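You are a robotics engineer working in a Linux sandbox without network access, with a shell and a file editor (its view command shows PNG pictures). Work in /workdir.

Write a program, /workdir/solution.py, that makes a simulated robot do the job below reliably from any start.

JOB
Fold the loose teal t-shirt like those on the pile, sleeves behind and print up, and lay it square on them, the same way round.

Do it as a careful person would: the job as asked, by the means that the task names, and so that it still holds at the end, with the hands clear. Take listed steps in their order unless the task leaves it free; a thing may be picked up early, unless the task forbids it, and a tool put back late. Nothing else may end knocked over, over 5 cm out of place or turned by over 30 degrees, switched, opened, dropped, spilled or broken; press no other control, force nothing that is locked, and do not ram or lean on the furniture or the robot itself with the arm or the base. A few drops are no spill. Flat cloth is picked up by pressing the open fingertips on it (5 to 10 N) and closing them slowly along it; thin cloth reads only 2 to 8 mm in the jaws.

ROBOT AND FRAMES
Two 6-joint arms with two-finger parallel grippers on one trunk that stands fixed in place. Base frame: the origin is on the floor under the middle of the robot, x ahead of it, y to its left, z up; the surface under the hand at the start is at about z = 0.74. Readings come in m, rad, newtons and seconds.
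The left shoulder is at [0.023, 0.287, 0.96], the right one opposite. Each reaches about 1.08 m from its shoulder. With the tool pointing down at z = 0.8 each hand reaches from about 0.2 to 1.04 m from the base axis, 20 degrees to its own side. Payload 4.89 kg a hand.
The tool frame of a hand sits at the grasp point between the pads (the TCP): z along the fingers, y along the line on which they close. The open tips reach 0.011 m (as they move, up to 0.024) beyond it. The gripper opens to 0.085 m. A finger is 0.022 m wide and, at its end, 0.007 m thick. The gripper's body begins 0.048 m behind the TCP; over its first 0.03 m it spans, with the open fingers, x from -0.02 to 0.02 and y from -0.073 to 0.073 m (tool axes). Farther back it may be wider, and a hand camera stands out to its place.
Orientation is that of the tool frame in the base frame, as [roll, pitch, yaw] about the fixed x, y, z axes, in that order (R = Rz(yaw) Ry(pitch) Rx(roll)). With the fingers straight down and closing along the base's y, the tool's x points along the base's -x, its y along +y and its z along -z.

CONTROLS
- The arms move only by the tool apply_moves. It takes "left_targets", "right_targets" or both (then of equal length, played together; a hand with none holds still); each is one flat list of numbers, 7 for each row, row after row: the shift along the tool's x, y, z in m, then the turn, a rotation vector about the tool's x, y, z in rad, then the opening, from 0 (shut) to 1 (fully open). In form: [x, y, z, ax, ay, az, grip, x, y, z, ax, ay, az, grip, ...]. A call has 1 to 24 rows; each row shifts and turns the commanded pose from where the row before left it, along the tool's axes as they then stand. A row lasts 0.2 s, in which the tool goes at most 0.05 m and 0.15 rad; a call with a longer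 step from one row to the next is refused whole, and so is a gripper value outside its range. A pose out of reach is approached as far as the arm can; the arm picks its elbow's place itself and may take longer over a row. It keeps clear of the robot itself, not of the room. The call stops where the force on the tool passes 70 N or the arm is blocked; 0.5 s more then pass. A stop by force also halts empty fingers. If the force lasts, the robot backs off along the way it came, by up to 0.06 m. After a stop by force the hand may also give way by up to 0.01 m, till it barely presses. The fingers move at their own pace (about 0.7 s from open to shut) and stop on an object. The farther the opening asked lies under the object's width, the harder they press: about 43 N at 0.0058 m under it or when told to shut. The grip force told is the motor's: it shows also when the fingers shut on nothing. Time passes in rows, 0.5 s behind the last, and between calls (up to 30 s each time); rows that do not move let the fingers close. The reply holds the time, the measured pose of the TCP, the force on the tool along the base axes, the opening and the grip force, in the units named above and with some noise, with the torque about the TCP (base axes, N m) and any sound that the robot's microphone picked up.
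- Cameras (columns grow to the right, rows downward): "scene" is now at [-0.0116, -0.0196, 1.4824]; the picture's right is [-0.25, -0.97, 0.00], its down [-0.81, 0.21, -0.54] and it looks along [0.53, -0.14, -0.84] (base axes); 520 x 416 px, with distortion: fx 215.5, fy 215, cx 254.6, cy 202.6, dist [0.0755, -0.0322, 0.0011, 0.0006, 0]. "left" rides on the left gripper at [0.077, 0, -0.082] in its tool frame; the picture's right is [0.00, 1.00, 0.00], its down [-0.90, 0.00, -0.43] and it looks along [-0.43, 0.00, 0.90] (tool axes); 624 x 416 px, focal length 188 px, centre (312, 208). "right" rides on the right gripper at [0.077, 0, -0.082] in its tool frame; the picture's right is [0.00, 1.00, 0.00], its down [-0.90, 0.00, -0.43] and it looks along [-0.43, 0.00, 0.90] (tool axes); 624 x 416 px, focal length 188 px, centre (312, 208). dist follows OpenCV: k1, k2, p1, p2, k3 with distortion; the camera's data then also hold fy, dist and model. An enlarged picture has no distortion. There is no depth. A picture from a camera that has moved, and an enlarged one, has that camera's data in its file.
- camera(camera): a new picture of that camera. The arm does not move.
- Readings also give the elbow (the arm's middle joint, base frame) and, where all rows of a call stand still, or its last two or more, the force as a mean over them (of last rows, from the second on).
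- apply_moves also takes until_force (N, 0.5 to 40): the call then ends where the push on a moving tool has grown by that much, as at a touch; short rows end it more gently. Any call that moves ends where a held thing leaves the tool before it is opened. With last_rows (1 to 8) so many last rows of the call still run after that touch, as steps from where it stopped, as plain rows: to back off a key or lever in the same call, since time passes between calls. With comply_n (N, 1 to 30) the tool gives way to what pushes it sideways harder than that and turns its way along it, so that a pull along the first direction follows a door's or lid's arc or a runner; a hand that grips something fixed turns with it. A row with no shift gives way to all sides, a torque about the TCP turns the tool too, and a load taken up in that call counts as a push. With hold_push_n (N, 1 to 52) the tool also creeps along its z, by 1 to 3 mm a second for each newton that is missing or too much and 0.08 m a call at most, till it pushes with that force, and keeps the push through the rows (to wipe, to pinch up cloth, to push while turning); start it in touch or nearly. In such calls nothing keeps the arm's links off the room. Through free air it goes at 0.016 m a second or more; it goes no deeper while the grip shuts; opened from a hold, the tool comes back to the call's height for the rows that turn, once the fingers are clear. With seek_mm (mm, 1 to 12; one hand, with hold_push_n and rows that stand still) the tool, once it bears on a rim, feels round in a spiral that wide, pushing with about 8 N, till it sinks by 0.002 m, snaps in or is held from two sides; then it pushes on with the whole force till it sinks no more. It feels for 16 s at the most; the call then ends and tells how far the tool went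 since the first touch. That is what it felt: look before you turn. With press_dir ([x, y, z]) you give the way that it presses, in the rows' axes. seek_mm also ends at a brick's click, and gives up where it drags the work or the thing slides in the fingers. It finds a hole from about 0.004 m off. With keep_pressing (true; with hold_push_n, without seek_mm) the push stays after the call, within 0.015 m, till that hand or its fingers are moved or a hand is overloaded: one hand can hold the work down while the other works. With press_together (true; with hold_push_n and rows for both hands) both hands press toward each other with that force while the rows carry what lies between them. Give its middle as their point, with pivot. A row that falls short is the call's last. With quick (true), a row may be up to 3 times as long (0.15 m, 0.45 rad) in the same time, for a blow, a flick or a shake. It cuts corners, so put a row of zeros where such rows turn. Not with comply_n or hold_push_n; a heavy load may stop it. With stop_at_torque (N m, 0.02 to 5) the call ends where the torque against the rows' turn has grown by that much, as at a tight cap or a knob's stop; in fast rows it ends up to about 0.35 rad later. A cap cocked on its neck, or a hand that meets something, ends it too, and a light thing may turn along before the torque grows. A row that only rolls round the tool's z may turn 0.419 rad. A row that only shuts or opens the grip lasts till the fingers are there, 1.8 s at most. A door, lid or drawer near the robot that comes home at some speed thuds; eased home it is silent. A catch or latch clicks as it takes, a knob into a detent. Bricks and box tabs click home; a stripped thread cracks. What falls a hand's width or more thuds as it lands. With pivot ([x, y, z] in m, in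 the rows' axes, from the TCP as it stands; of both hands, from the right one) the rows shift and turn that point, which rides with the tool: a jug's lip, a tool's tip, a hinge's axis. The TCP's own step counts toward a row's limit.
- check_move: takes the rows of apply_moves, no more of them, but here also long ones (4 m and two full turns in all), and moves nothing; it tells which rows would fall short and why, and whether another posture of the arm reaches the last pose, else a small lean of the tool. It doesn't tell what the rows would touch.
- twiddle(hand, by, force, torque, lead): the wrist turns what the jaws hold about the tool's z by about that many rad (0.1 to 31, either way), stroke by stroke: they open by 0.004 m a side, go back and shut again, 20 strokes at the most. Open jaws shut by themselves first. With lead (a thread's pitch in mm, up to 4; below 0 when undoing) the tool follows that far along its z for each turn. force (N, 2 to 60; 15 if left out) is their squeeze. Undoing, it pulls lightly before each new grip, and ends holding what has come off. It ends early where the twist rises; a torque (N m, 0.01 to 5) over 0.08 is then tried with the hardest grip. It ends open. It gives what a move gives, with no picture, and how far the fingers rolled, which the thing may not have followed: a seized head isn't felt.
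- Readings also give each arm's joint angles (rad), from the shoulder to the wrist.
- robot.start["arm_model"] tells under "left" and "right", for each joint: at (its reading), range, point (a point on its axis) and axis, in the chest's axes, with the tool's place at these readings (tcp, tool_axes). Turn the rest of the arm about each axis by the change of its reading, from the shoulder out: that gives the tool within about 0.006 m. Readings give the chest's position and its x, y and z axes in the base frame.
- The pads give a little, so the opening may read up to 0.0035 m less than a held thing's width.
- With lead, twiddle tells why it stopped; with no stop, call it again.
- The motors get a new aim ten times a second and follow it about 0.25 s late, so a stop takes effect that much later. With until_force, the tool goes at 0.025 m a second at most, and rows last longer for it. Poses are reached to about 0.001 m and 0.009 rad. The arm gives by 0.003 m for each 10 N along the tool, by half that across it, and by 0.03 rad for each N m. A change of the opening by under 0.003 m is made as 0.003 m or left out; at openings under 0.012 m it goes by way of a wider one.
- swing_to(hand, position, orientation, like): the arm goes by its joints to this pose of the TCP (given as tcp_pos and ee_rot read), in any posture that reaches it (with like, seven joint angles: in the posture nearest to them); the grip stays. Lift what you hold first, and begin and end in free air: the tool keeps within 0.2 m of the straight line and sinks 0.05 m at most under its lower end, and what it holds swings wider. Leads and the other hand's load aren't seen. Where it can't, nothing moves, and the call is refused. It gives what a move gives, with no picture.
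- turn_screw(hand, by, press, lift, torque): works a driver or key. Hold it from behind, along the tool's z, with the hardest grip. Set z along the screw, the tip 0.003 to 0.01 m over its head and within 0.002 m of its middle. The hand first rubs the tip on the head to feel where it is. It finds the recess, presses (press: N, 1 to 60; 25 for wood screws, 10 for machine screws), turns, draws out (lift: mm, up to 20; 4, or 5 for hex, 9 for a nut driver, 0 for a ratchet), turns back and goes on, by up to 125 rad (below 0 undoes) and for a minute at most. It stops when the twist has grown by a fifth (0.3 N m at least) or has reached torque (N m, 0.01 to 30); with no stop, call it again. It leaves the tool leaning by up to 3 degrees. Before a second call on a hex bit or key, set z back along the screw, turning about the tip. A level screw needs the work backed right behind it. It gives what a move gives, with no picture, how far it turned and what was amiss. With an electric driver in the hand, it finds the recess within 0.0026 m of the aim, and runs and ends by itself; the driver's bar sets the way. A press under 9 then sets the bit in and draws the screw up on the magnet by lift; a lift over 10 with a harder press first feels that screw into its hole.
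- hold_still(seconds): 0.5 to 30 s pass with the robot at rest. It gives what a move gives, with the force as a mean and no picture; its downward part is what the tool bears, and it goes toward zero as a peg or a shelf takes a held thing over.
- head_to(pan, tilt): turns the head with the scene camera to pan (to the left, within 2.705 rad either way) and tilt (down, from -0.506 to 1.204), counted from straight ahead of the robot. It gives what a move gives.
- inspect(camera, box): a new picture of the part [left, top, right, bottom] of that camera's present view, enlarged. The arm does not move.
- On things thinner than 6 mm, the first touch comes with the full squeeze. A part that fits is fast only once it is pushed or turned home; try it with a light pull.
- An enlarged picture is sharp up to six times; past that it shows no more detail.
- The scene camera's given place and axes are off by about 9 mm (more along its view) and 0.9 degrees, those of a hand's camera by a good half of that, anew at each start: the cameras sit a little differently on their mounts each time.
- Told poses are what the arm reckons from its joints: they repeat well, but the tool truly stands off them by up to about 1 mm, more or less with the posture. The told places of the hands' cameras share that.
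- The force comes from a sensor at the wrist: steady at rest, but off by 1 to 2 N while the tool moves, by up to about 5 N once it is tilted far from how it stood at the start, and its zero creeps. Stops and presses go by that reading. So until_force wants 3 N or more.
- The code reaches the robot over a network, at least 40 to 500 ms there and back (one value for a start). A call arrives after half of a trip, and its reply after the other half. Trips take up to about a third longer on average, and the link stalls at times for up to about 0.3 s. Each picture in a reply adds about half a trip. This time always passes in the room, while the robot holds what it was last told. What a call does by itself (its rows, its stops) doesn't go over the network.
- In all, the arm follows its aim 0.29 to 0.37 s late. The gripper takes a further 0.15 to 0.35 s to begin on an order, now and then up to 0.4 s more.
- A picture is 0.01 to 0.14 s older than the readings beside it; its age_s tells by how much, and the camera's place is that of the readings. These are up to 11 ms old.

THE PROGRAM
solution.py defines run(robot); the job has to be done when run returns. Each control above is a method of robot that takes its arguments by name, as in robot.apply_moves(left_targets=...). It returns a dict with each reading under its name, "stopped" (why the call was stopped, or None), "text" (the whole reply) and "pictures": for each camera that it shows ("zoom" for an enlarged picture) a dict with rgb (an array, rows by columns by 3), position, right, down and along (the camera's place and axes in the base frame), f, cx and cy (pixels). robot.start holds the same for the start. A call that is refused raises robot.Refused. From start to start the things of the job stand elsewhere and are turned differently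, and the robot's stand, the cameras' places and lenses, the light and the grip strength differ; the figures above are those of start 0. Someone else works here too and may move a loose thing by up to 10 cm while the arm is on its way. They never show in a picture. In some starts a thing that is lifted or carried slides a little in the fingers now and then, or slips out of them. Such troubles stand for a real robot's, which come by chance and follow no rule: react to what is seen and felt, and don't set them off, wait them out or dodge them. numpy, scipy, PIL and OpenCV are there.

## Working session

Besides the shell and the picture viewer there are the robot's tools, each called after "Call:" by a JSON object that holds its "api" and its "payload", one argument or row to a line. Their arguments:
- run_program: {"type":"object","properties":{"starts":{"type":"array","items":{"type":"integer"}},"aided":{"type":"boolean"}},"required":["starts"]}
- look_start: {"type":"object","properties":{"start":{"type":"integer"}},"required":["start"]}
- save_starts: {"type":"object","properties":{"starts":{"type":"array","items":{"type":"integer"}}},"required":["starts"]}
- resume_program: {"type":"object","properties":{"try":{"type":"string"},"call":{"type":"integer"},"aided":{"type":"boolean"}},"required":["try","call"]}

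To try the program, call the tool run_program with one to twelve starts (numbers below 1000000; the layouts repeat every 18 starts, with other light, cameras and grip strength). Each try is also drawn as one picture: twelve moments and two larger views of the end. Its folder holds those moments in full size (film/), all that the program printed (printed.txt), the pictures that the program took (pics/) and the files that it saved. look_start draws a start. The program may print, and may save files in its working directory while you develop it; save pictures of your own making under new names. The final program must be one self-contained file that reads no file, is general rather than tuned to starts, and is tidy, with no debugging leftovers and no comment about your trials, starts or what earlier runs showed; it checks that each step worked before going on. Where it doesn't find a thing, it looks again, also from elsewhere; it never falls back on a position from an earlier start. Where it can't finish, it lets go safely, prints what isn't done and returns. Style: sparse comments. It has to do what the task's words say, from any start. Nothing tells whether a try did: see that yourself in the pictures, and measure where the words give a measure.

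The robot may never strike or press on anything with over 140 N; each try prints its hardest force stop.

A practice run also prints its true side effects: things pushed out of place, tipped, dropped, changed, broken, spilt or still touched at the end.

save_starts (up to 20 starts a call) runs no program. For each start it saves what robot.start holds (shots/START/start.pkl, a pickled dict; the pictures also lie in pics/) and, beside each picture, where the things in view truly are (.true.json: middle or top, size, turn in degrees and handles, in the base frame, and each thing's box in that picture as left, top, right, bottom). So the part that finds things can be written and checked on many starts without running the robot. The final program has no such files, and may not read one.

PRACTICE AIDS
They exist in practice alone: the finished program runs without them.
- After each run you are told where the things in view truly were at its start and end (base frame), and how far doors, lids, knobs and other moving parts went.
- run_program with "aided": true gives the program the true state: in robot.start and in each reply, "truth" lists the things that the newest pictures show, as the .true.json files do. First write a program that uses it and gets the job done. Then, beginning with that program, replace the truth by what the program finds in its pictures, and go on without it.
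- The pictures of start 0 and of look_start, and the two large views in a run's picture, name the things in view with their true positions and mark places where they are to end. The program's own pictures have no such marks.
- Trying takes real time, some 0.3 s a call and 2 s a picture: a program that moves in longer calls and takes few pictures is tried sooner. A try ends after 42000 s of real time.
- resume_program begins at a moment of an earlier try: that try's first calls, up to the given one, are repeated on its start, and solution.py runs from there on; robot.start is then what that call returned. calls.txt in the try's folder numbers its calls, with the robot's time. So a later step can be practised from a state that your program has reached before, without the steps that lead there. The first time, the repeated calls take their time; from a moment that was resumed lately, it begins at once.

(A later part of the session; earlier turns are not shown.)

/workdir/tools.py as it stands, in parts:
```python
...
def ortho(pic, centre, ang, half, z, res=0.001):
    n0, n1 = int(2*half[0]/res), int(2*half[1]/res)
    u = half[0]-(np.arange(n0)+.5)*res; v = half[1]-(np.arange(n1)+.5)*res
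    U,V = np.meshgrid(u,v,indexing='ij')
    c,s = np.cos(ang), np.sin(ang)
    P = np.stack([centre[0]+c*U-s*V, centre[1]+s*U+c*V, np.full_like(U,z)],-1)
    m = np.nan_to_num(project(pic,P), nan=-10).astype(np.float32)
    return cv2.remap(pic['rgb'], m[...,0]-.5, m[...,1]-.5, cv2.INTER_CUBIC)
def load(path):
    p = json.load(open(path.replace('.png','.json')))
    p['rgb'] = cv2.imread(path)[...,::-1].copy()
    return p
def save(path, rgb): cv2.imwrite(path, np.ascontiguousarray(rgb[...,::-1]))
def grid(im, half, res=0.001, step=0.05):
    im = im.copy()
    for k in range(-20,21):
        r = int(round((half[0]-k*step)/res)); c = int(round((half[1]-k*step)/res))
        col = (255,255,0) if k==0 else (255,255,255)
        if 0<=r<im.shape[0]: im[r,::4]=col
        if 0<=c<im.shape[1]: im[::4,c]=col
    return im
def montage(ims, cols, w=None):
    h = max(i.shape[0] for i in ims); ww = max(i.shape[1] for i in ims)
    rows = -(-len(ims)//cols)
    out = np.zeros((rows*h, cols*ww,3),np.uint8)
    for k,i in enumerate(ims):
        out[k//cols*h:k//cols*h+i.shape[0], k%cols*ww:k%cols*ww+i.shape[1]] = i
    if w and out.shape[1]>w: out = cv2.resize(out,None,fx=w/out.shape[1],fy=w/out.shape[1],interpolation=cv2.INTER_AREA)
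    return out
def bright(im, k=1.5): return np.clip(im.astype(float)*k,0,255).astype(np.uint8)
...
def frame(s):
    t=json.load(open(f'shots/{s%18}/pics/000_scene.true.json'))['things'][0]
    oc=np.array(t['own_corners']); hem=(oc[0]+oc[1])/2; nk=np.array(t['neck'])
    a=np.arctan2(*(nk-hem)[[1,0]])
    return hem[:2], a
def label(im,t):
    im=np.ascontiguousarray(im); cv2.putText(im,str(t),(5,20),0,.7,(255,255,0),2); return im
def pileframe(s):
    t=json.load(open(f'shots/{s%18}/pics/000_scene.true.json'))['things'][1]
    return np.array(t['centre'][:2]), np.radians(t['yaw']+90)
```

Call:
{"api": "run_program", "payload": {
  "starts": [2,4,7,9,10,11,12,13,16,17],
  "aided": true
}}

```text
start 2: the program ran to its end; ended at 107 s after 55 calls; force stops 0; side effects: none; picture: runs/006_start2/film.png
truly, at the start (base frame, m): teal recital t-shirt middle [0.591, 0.088, 0.742], its own corners (two of the hem, then the upper outer ends) [[0.351, -0.119, 0.742], [0.314, 0.244, 0.743], [0.69, 0.374, 0.743], [0.744, -0.173, 0.743]], the middle of its top edge [0.814, 0.11, 0.742], 100% lying open; folded recital t-shirt middle [0.487, -0.368, 0.792], turned -115.0 degrees; folded recital t-shirt middle [0.486, -0.375, 0.771], turned -114.0 degrees; folded recital t-shirt middle [0.494, -0.369, 0.75], turned -116.0 degrees
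truly, at the end (base frame, m): teal recital t-shirt middle [0.483, -0.368, 0.811], its own corners (two of the hem, then the upper outer ends) [[0.625, -0.343, 0.805], [0.479, -0.488, 0.764], [0.512, -0.38, 0.81], [0.607, -0.346, 0.81]], the middle of its top edge [0.596, -0.433, 0.793], 33% lying open; folded recital t-shirt middle [0.487, -0.368, 0.792], turned -115.0 degrees; folded recital t-shirt middle [0.486, -0.374, 0.771], turned -114.0 degrees; folded recital t-shirt middle [0.494, -0.369, 0.75], turned -116.0 degrees

start 4: the program ran to its end; ended at 114 s after 55 calls; force stops 0; side effects: none; picture: runs/006_start4/film.png
truly, at the start (base frame, m): teal recital t-shirt middle [0.599, 0.026, 0.742], its own corners (two of the hem, then the upper outer ends) [[0.34, -0.157, 0.742], [0.339, 0.208, 0.743], [0.725, 0.301, 0.743], [0.726, -0.248, 0.743]], the middle of its top edge [0.823, 0.026, 0.742], 100% lying open; folded recital t-shirt middle [0.519, -0.468, 0.792], turned -93.0 degrees; folded recital t-shirt middle [0.521, -0.476, 0.771], turned -92.0 degrees; folded recital t-shirt middle [0.527, -0.472, 0.75], turned -94.0 degrees
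truly, at the end (base frame, m): teal recital t-shirt middle [0.523, -0.467, 0.81], its own corners (two of the hem, then the upper outer ends) [[0.636, -0.377, 0.787], [0.592, -0.619, 0.75], [0.568, -0.464, 0.81], [0.612, -0.41, 0.813]], the middle of its top edge [0.645, -0.474, 0.798], 34% lying open; folded recital t-shirt middle [0.519, -0.468, 0.792], turned -93.0 degrees; folded recital t-shirt middle [0.521, -0.476, 0.771], turned -92.0 degrees; folded recital t-shirt middle [0.527, -0.472, 0.75], turned -94.0 degrees

start 7: the program ran to its end; ended at 101 s after 55 calls; force stops 0; side effects: none; picture: runs/006_start7/film.png
truly, at the start (base frame, m): teal recital t-shirt middle [0.627, -0.046, 0.742], its own corners (two of the hem, then the upper outer ends) [[0.353, -0.206, 0.742], [0.383, 0.158, 0.743], [0.776, 0.217, 0.743], [0.73, -0.33, 0.743]], the middle of its top edge [0.85, -0.064, 0.742], 100% lying open; folded recital t-shirt middle [0.493, -0.503, 0.792], turned -67.0 degrees; folded recital t-shirt middle [0.499, -0.509, 0.771], turned -66.0 degrees; folded recital t-shirt middle [0.502, -0.5, 0.75], turned -69.0 degrees
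truly, at the end (base frame, m): teal recital t-shirt middle [0.459, -0.517, 0.812], its own corners (two of the hem, then the upper outer ends) [[0.538, -0.392, 0.818], [0.604, -0.558, 0.817], [0.484, -0.479, 0.821], [0.505, -0.532, 0.812]], the middle of its top edge [0.575, -0.476, 0.806], 30% lying open; folded recital t-shirt middle [0.493, -0.503, 0.792], turned -67.0 degrees; folded recital t-shirt middle [0.499, -0.509, 0.771], turned -66.0 degrees; folded recital t-shirt middle [0.502, -0.5, 0.75], turned -69.0 degrees

start 9: the program ran to its end; ended at 111 s after 55 calls; force stops 0; side effects: none; picture: runs/006_start9/film.png
truly, at the start (base frame, m): teal recital t-shirt middle [0.577, 0.083, 0.742], its own corners (two of the hem, then the upper outer ends) [[0.305, -0.08, 0.742], [0.331, 0.284, 0.743], [0.723, 0.348, 0.743], [0.684, -0.199, 0.743]], the middle of its top edge [0.8, 0.067, 0.742], 100% lying open; folded recital t-shirt middle [0.486, -0.416, 0.792], turned -108.0 degrees; folded recital t-shirt middle [0.486, -0.427, 0.771], turned -107.0 degrees; folded recital t-shirt middle [0.493, -0.421, 0.75], turned -110.0 degrees
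truly, at the end (base frame, m): teal recital t-shirt middle [0.539, -0.455, 0.821], its own corners (two of the hem, then the upper outer ends) [[0.57, -0.354, 0.805], [0.557, -0.527, 0.823], [0.592, -0.432, 0.848], [0.625, -0.339, 0.741]], the middle of its top edge [0.552, -0.454, 0.804], 21% lying open; folded recital t-shirt middle [0.492, -0.432, 0.792], turned -124.0 degrees; folded recital t-shirt middle [0.486, -0.427, 0.771], turned -107.0 degrees; folded recital t-shirt middle [0.493, -0.421, 0.75], turned -110.0 degrees

start 10: the program ran to its end; ended at 102 s after 55 calls; force stops 0; side effects: none; picture: runs/006_start10/film.png
truly, at the start (base frame, m): teal recital t-shirt middle [0.521, 0.0, 0.742], its own corners (two of the hem, then the upper outer ends) [[0.244, -0.154, 0.742], [0.282, 0.209, 0.743], [0.676, 0.26, 0.743], [0.619, -0.286, 0.743]], the middle of its top edge [0.744, -0.023, 0.742], 100% lying open; folded recital t-shirt middle [0.414, -0.474, 0.792], turned -86.0 degrees; folded recital t-shirt middle [0.42, -0.476, 0.771], turned -85.0 degrees; folded recital t-shirt middle [0.426, -0.472, 0.75], turned -88.0 degrees
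truly, at the end (base frame, m): teal recital t-shirt middle [0.47, -0.472, 0.812], its own corners (two of the hem, then the upper outer ends) [[0.551, -0.423, 0.752], [0.536, -0.553, 0.792], [0.493, -0.433, 0.812], [0.513, -0.485, 0.811]], the middle of its top edge [0.561, -0.474, 0.749], 25% lying open; folded recital t-shirt middle [0.414, -0.474, 0.792], turned -86.0 degrees; folded recital t-shirt middle [0.42, -0.476, 0.771], turned -85.0 degrees; folded recital t-shirt middle [0.426, -0.472, 0.75], turned -88.0 degrees

start 11: the program ran to its end; ended at 95 s after 47 calls; force stops 0; side effects: none; picture: runs/006_start11/film.png
truly, at the start (base frame, m): teal recital t-shirt middle [0.548, 0.122, 0.742], its own corners (two of the hem, then the upper outer ends) [[0.366, -0.138, 0.742], [0.242, 0.205, 0.743], [0.574, 0.423, 0.743], [0.761, -0.093, 0.743]], the middle of its top edge [0.759, 0.198, 0.742], 100% lying open; folded recital t-shirt middle [0.423, -0.293, 0.792], turned -73.0 degrees; folded recital t-shirt middle [0.43, -0.295, 0.771], turned -72.0 degrees; folded recital t-shirt middle [0.433, -0.285, 0.75], turned -75.0 degrees
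truly, at the end (base frame, m): teal recital t-shirt middle [0.44, -0.29, 0.814], its own corners (two of the hem, then the upper outer ends) [[0.347, -0.405, 0.807], [0.299, -0.259, 0.809], [0.408, -0.33, 0.825], [0.404, -0.273, 0.808]], the middle of its top edge [0.329, -0.324, 0.804], 29% lying open; folded recital t-shirt middle [0.423, -0.292, 0.792], turned -73.0 degrees; folded recital t-shirt middle [0.43, -0.295, 0.771], turned -72.0 degrees; folded recital t-shirt middle [0.433, -0.285, 0.75], turned -75.0 degrees

start 12: the program ran to its end; ended at 97 s after 55 calls; force stops 0; side effects: none; picture: runs/006_start12/film.png
truly, at the start (base frame, m): teal recital t-shirt middle [0.583, -0.043, 0.742], its own corners (two of the hem, then the upper outer ends) [[0.332, -0.236, 0.742], [0.316, 0.128, 0.743], [0.698, 0.237, 0.743], [0.722, -0.311, 0.743]], the middle of its top edge [0.807, -0.033, 0.742], 100% lying open; folded recital t-shirt middle [0.51, -0.444, 0.792], turned -69.0 degrees; folded recital t-shirt middle [0.516, -0.449, 0.771], turned -68.0 degrees; folded recital t-shirt middle [0.52, -0.439, 0.75], turned -71.0 degrees
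truly, at the end (base frame, m): teal recital t-shirt middle [0.518, -0.317, 0.794], its own corners (two of the hem, then the upper outer ends) [[0.548, -0.317, 0.764], [0.569, -0.445, 0.804], [0.58, -0.27, 0.758], [0.525, -0.273, 0.748]], the middle of its top edge [0.604, -0.257, 0.745], 25% lying open; folded recital t-shirt middle [0.51, -0.444, 0.792], turned -69.0 degrees; folded recital t-shirt middle [0.516, -0.449, 0.771], turned -68.0 degrees; folded recital t-shirt middle [0.52, -0.439, 0.75], turned -71.0 degrees

start 13: the program ran to its end; ended at 105 s after 55 calls; force stops 0; side effects: none; picture: runs/006_start13/film.png
truly, at the start (base frame, m): teal recital t-shirt middle [0.601, -0.009, 0.742], its own corners (two of the hem, then the upper outer ends) [[0.363, -0.219, 0.742], [0.323, 0.143, 0.742], [0.696, 0.278, 0.743], [0.758, -0.267, 0.743]], the middle of its top edge [0.824, 0.016, 0.742], 100% lying open; folded recital t-shirt middle [0.471, -0.506, 0.792], turned -91.0 degrees; folded recital t-shirt middle [0.474, -0.513, 0.771], turned -90.0 degrees; folded recital t-shirt middle [0.479, -0.509, 0.75], turned -93.0 degrees
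truly, at the end (base frame, m): teal recital t-shirt middle [0.452, -0.505, 0.814], its own corners (two of the hem, then the upper outer ends) [[0.563, -0.425, 0.81], [0.566, -0.583, 0.806], [0.501, -0.473, 0.812], [0.487, -0.539, 0.808]], the middle of its top edge [0.576, -0.493, 0.804], 30% lying open; folded recital t-shirt middle [0.471, -0.506, 0.792], turned -91.0 degrees; folded recital t-shirt middle [0.474, -0.513, 0.771], turned -90.0 degrees; folded recital t-shirt middle [0.479, -0.509, 0.75], turned -93.0 degrees

start 16: the program ran to its end; ended at 110 s after 55 calls; force stops 0; side effects: none; picture: runs/006_start16/film.png
truly, at the start (base frame, m): teal recital t-shirt middle [0.624, -0.004, 0.742], its own corners (two of the hem, then the upper outer ends) [[0.379, -0.206, 0.742], [0.351, 0.158, 0.743], [0.729, 0.279, 0.743], [0.772, -0.268, 0.743]], the middle of its top edge [0.847, 0.013, 0.742], 100% lying open; folded recital t-shirt middle [0.455, -0.432, 0.792], turned -109.0 degrees; folded recital t-shirt middle [0.454, -0.443, 0.771], turned -108.0 degrees; folded recital t-shirt middle [0.462, -0.437, 0.75], turned -111.0 degrees
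truly, at the end (base frame, m): teal recital t-shirt middle [0.436, -0.445, 0.811], its own corners (two of the hem, then the upper outer ends) [[0.607, -0.389, 0.808], [0.488, -0.576, 0.78], [0.48, -0.435, 0.812], [0.482, -0.474, 0.807]], the middle of its top edge [0.533, -0.519, 0.805], 30% lying open; folded recital t-shirt middle [0.454, -0.432, 0.792], turned -109.0 degrees; folded recital t-shirt middle [0.454, -0.443, 0.771], turned -108.0 degrees; folded recital t-shirt middle [0.462, -0.437, 0.75], turned -111.0 degrees

start 17: the program ran to its end; ended at 86 s after 47 calls; force stops 0; side effects: none; picture: runs/006_start17/film.png
truly, at the start (base frame, m): teal recital t-shirt middle [0.554, 0.126, 0.742], its own corners (two of the hem, then the upper outer ends) [[0.33, -0.1, 0.742], [0.266, 0.26, 0.742], [0.631, 0.418, 0.743], [0.727, -0.122, 0.743]], the middle of its top edge [0.774, 0.165, 0.742], 100% lying open; folded recital t-shirt middle [0.536, -0.353, 0.792], turned -84.0 degrees; folded recital t-shirt middle [0.543, -0.354, 0.771], turned -83.0 degrees; folded recital t-shirt middle [0.548, -0.349, 0.75], turned -85.0 degrees
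truly, at the end (base frame, m): teal recital t-shirt middle [0.574, -0.341, 0.813], its own corners (two of the hem, then the upper outer ends) [[0.462, -0.456, 0.813], [0.47, -0.289, 0.822], [0.54, -0.382, 0.821], [0.539, -0.301, 0.812]], the middle of its top edge [0.452, -0.326, 0.804], 30% lying open; folded recital t-shirt middle [0.536, -0.353, 0.792], turned -84.0 degrees; folded recital t-shirt middle [0.543, -0.354, 0.771], turned -83.0 degrees; folded recital t-shirt middle [0.548, -0.349, 0.75], turned -85.0 degrees
```

```bash
cd /workdir; cat runs/006_start13/log.txt; python3 -c "
from tools import *
ims=[]
for s in [2,4,7,9,10,11,12,13,16,17]:
    f=sorted(glob.glob(f'runs/006_start{s}/pics/*right.png'))[-1]
    c,a=pileframe(s)
    ims.append(label(grid(bright(ortho(load(f),c,a,(.2,.18),.81,.001),1.4),(.2,.18),.001),s))
save('v/a.png',montage(ims,5))
"
```

```text
VARIANT ((0.033, 0.001, 0.016, 0.0), 6, ('tilt', 0.045), 'sweep')
[pressed] call=3 t=10.1 real=89 stop=None
    left [0.68, 0.2604, 0.7648] err [0.2, -0.5, 0.8] 0.005 F [-0.1, -1.5, 1.6] w 0.0389 2.2
    right [0.3635, 0.1369, 0.7647] err [-0.1, 0.0, 1.2] 0.005 F [0.4, 0.0, 3.7] w 0.0374 0.1
[pinched] call=4 t=12.8 real=255 stop=None
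    left [0.6819, 0.2447, 0.7663] err [0.3, 0.2, 1.5] 0.004 F [-0.8, 0.9, 2.7] w 0.0044 6.1
    right [0.3655, 0.1186, 0.766] err [-0.2, 0.1, 1.2] 0.006 F [0.4, 2.0, 4.7] w 0.0044 6.6
[over] call=5 t=16.0 real=429 stop=None
    left [0.7089, -0.0005, 0.7762] err [-0.1, -0.6, 0.7] 0.003 F [0.4, -0.9, 0.4] w 0.0044 6.4
    right [0.374, 0.0344, 0.7743] err [-1.1, -0.6, -0.2] 0.005 F [-0.1, 0.0, 0.7] w 0.0044 6.2
[pressed] call=10 t=30.3 real=590 stop=None
    left [0.402, -0.2051, 0.7648] err [0.1, -1.1, 1.3] 0.004 F [-0.1, 0.7, 2.9] w 0.0377 0.5
    right [0.7378, -0.255, 0.7652] err [0.1, -0.2, 1.2] 0.003 F [-0.4, 0.1, 3.5] w 0.0337 0.4
[pinched] call=11 t=33.6 real=704 stop=None
    left [0.3998, -0.1875, 0.7664] err [-0.0, -1.9, 1.6] 0.004 F [-0.9, -2.5, 4.3] w 0.0041 21.9
    right [0.7361, -0.2379, 0.7659] err [0.3, 0.5, 1.1] 0.006 F [0.4, -1.3, 4.8] w 0.0033 21.9
[over] call=12 t=36.8 real=937 stop=None
    left [0.391, -0.103, 0.7752] err [0.6, -0.9, 0.7] 0.001 F [0.6, -0.2, 0.8] w 0.0041 21.9
    right [0.7082, 0.0066, 0.7795] err [-0.2, 0.6, -0.0] 0.003 F [0.1, 0.2, 0.7] w 0.0033 22.0
TRUTH strip centre [0.256, -0.002, 0.006] top 0.02 neck [0.481, -0.002, 0.002] 
    corners [[-0.001, 0.105, 0.013], [-0.001, -0.112, 0.009], [0.47, -0.104, 0.01], [0.471, 0.103, 0.007]] 
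    own [[0.003, -0.052, 0.017], [0.003, 0.044, 0.018], [0.376, -0.043, 0.012], [0.374, 0.046, 0.013]] {'lies_open': 0.58}
[pressed] call=19 t=49.2 real=1113 stop=None
    left [0.3457, 0.046, 0.7655] err [0.2, -1.2, 1.9] 0.01 F [-0.7, 1.3, 5.0] w 0.0429 0.2
    right [0.3649, -0.1227, 0.7652] err [0.2, 1.1, 1.6] 0.006 F [0.1, -0.3, 7.2] w 0.0433 1.0
[pinched] call=20 t=51.9 real=1215 stop=None
    left [0.3658, 0.0476, 0.7675] err [-0.6, -1.9, 2.0] 0.008 F [-1.9, -0.1, 8.3] w 0.0041 21.3
    right [0.3844, -0.1206, 0.7677] err [-1.2, 0.8, 2.2] 0.003 F [-2.6, -0.2, 8.8] w 0.007 5.7
[over] call=22 t=56.3 real=1388 stop=None
    left [0.7737, 0.0941, 0.7805] err [-0.1, -1.1, -0.0] 0.002 F [0.3, -0.3, 1.0] w 0.0037 21.4
    right [0.7925, -0.0758, 0.7802] err [-0.5, -0.1, -0.3] 0.003 F [0.3, 0.4, 1.4] w 0.0037 21.6
TRUTH packet centre [0.354, -0.002, 0.011] top 0.044 neck [0.476, -0.001, 0.002] 
    corners [[0.247, 0.102, 0.016], [0.251, -0.112, 0.01], [0.48, -0.106, 0.022], [0.465, 0.104, 0.005]] 
    own [[0.481, -0.058, 0.012], [0.462, 0.049, 0.028], [0.373, -0.043, 0.011], [0.372, 0.046, 0.009]] {'lies_open': 0.29}
length 0.24283074213929556
[touch] call=29 t=65.3 real=1587 stop=None
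    left [0.5573, 0.2867, 0.9495] err [-0.7, -1.3, -0.5] 0.005 F [0.1, -0.6, -0.2] w 0.0851 0.0
    right [0.7104, 0.0021, 0.7658] err [0.0, 0.0, 0.0] 0.0 F [-0.1, 0.3, 0.2] w 0.0851 0.0
tip height 0.014830349920047059
[twisted] call=30 t=70.9 real=1886 stop=None
    left [0.5572, 0.2867, 0.9496] err [-0.8, -1.3, -0.4] 0.005 F [0.4, -0.2, -0.2] w 0.0851 0.1
    right [0.5627, -0.0144, 0.7579] err [0.0, 0.0, 0.0] 0.0 F [1.4, 1.1, 6.1] w 0.0851 0.2
TRUTH twisted centre [0.231, -0.003, 0.011] top 0.041 neck [0.116, -0.047, 0.002] 
    corners [[0.079, 0.04, 0.019], [0.164, -0.14, 0.006], [0.368, -0.06, 0.017], [0.289, 0.134, 0.011]] 
    own [[0.093, 0.005, 0.011], [0.146, -0.088, 0.028], [0.199, 0.028, 0.011], [0.23, -0.053, 0.009]] {'lies_open': 0.29}
fold end [0.2887102  0.13362418] [ 0.36755791 -0.06038366] 0.38602434077665093
[pressed] call=37 t=81.6 real=2023 stop=None
    left [0.6127, 0.0993, 0.7644] err [0.4, -1.5, 2.3] 0.007 F [-0.7, 0.7, 7.0] w 0.0581 1.7
    right [0.6914, -0.0455, 0.7627] err [-0.2, -0.5, 0.6] 0.015 F [-0.1, 0.0, 11.0] w 0.0592 3.0
[gripped] call=39 t=85.1 real=2248 stop=None
    left [0.5939, 0.0886, 0.769] err [2.1, -1.1, 4.0] 0.005 F [2.9, 1.7, 10.6] w 0.0111 21.2
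    right [0.6725, -0.0554, 0.768] err [1.4, 0.8, 3.0] 0.008 F [4.5, 3.0, 14.9] w 0.01 20.2
TRUTH gripped centre [-0.109, -0.001, 0.011] top 0.04 neck [-0.226, 0.002, 0.002] 
    corners [[-0.227, 0.103, 0.016], [-0.219, -0.103, 0.005], [-0.032, -0.105, 0.027], [-0.032, 0.104, 0.023]] 
    own [[-0.229, 0.061, 0.011], [-0.218, -0.05, 0.027], [-0.123, 0.04, 0.012], [-0.126, -0.047, 0.009]] {'lies_open': 0.25}
leans 0.0 [[0.0, -0.0], [0.0, 0.0]]
[lifted] call=42 t=89.2 real=2481 stop=None
    left [0.434, 0.0032, 1.0582] err [-0.3, -0.9, -1.1] 0.005 F [0.1, -0.5, -1.1] w 0.0104 20.3
    right [0.5144, -0.1413, 1.0566] err [0.8, 0.4, -2.7] 0.008 F [-0.1, 0.4, -0.3] w 0.0081 15.7
TRUTH hang centre [-0.219, 0.001, 0.218] top 0.326 neck [-0.208, 0.006, 0.089] 
    corners [[-0.267, 0.112, 0.115], [-0.264, -0.094, 0.112], [-0.201, -0.1, 0.275], [-0.212, 0.105, 0.314]] 
    own [[-0.238, 0.077, 0.102], [-0.227, -0.063, 0.096], [-0.217, 0.037, 0.179], [-0.21, -0.039, 0.19]] {'lies_open': 0.08}
leans 0.99 [[50.0, -14.0], [20.0, 0.0]]
leans 0.17 [[0.0, -0.0], [10.0, 0.0]]
[carried] call=45 t=94.5 real=2725 stop=None
    left [0.6007, -0.4208, 1.0489] err [-0.6, -1.5, -1.2] 0.004 F [-0.6, -0.9, -1.3] w 0.0092 17.9
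    right [0.6077, -0.5907, 1.0565] err [-0.4, 0.7, -1.4] 0.01 F [-1.3, 1.2, -0.4] w 0.0081 15.2
TRUTH carried centre [0.149, 0.001, 0.218] top 0.323 neck [0.162, 0.007, 0.092] 
    corners [[0.098, -0.089, 0.114], [0.165, -0.101, 0.252], [0.17, 0.102, 0.149], [0.135, 0.113, 0.301]] 
    own [[0.155, 0.062, 0.097], [0.142, -0.065, 0.095], [0.15, 0.036, 0.18], [0.147, -0.032, 0.186]] {'lies_open': 0.08}
[laid] call=48 t=98.9 real=2871 stop=None
    left [0.3925, -0.4231, 0.8427] err [0.0, -1.5, 2.2] 0.01 F [2.5, -0.7, 4.3] w 0.0096 18.8
    right [0.3841, -0.5877, 0.8408] err [-1.2, -0.2, 0.7] 0.01 F [0.6, 0.3, 1.3] w 0.0081 15.3
TRUTH laid centre [-0.011, -0.0, 0.076] top 0.109 neck [0.111, 0.008, 0.064] 
    corners [[-0.083, 0.108, 0.088], [-0.088, -0.104, 0.098], [0.106, -0.107, 0.076], [0.099, 0.103, 0.07]] 
    own [[0.093, 0.079, 0.072], [0.097, -0.075, 0.066], [0.034, 0.031, 0.075], [0.018, -0.034, 0.068]] {'lies_open': 0.25}
[end] call=52 t=104.4 real=2968 stop=None
    left [0.4265, -0.1864, 0.949] err [-0.1, -1.2, -1.0] 0.008 F [0.6, 0.0, -0.9] w 0.0851 0.0
    right [0.4708, -0.5047, 0.9989] err [-0.2, 1.3, -1.1] 0.01 F [0.5, 0.8, -0.1] w 0.0851 0.0
TRUTH end centre [-0.019, 0.001, 0.074] top 0.094 neck [0.105, 0.015, 0.064] 
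    corners [[-0.135, 0.096, 0.067], [-0.124, -0.105, 0.073], [0.098, -0.108, 0.076], [0.084, 0.115, 0.073]] 
    own [[0.091, 0.083, 0.07], [0.096, -0.075, 0.066], [0.029, 0.034, 0.072], [0.017, -0.033, 0.068]] {'lies_open': 0.3}
```

View /workdir/v/a.png

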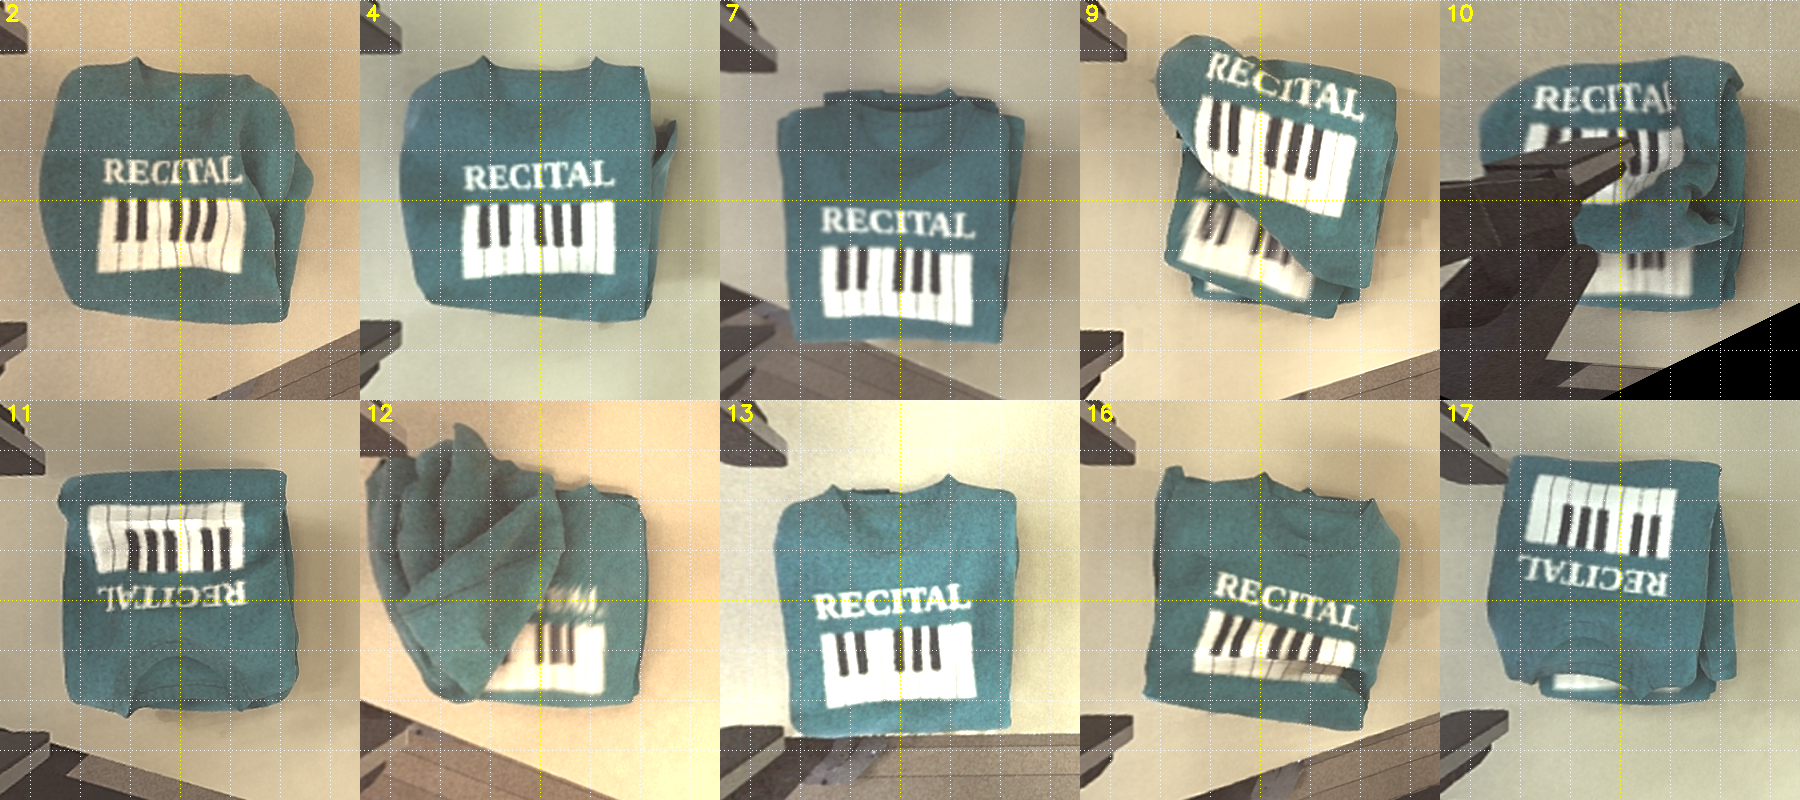

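```bash
cd /workdir; ls runs/006_start13/pics/*.png | xargs -n1 basename | tr '\n' ' '; cat >> tools.py <<'EOF'
def pics(run): return {os.path.basename(f)[:-4]:f for f in sorted(glob.glob(f'runs/{run}/pics/*.png'))}
def two(run,l,r,centre,a,half,z=.75,res=.001):
    P=pics(run); L=ortho(load(P[l]),centre,a,half,z,res); R=ortho(load(P[r]),centre,a,half,z,res)
    n=L.shape[1]//2; R=np.clip(R*(L[:,n-20:n+20].mean((0,1))/R[:,n-20:n+20].mean((0,1))),0,255).astype(np.uint8)
    return np.hstack([L[:,:n],R[:,n:]])
EOF
python3 -c "
from tools import *
ims=[];im2=[]
for s in [2,4,7,9,10,11,12,13,16,17]:
    hem,a=frame(s); U=np.array([np.cos(a),np.sin(a)])
    run=f'006_start{s}'
    ims.append(label(grid(bright(two(run,'016_left','017_right',hem+U*.25,a,(.28,.15),res=.0008),1.5),(.28,.15),.0008),s))
save('v/a.png',montage(ims,5))
"
```

```text
000_left.png 000_right.png 000_scene.png 023_left.png 024_right.png 025_zoom.png 029_zoom.png 034_left.png 035_right.png 037_zoom.png 042_right.png 046_left.png 047_right.png 048_zoom.png 050_zoom.png 053_zoom.png 054_zoom.png 056_left.png 057_zoom.png 060_right.png 061_zoom.png 063_left.png 064_zoom.png 068_left.png 069_right.png 070_zoom.png Traceback (most recent call last):
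  File "<string>", line 7, in <module>
    ims.append(label(grid(bright(two(run,'016_left','017_right',hem+U*.25,a,(.28,.15),res=.0008),1.5),(.28,.15),.0008),s))
                                 ~~~^^^^^^^^^^^^^^^^^^^^^^^^^^^^^^^^^^^^^^^^^^^^^^^^^^^^^^^^^^^^
  File "/workdir/tools.py", line 67, in two
    P=pics(run); L=ortho(load(P[l]),centre,a,half,z,res); R=ortho(load(P[r]),centre,a,half,z,res)
                              ~^^^
KeyError: '016_left'
```

View /workdir/v/a.png

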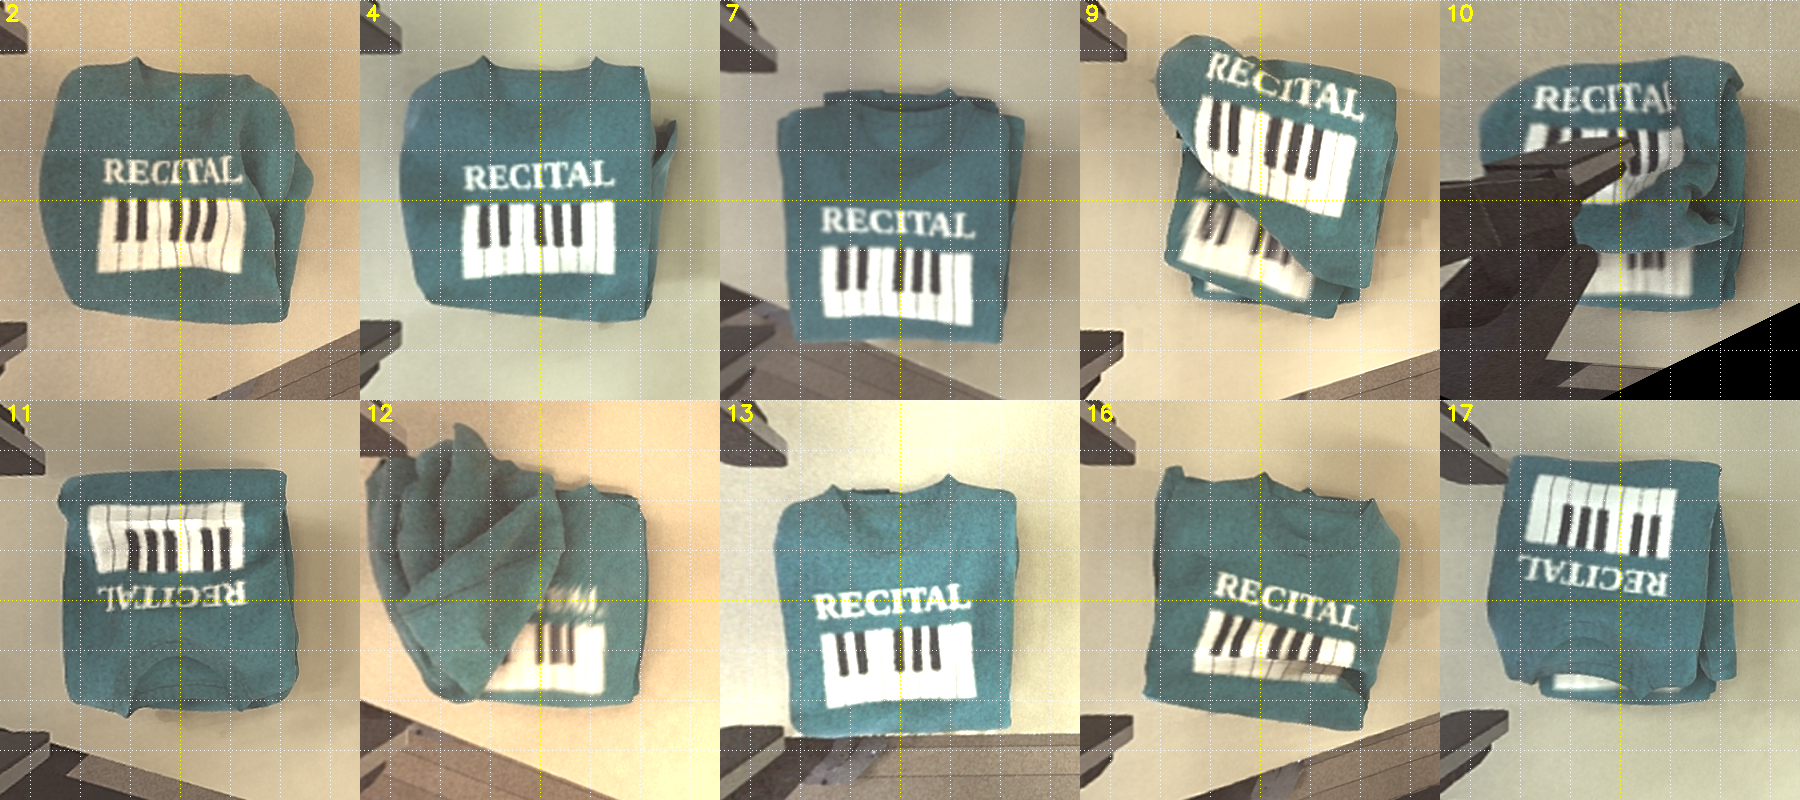

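```bash
cd /workdir; cat >> tools.py <<'EOF'
def nth(run,kind,k): return [n for n in pics(run) if n.endswith(kind)][k]
EOF
python3 -c "
from tools import *
ims=[];im2=[];im3=[]
for s in [2,4,7,9,10,11,12,13,16,17]:
    hem,a=frame(s); U=np.array([np.cos(a),np.sin(a)])
    run=f'006_start{s}'
    ims.append(label(grid(bright(two(run,nth(run,'left',1),nth(run,'right',1),hem+U*.25,a,(.28,.15),res=.0009),1.5),(.28,.15),.0009),s))
    im2.append(label(grid(bright(two(run,nth(run,'left',2),nth(run,'right',2),hem+U*.37,a,(.17,.15),res=.0009),1.5),(.17,.15),.0009),s))
    if s not in (11,17): im3.append(label(grid(bright(two(run,nth(run,'left',3),nth(run,'right',4),hem+U*.22,a,(.18,.18),res=.0009),1.5),(.18,.18),.0009),s))
save('v/a.png',montage(ims,5))
save('v/b.png',np.vstack([montage(im2,5),montage(im3,4,1665)[:, :1665] if montage(im3,4).shape[1]>=1665 else np.pad(montage(im3,4),((0,0),(0,1665-montage(im3,4).shape[1]),(0,0)))]))
"
```

```text
(no output)
```

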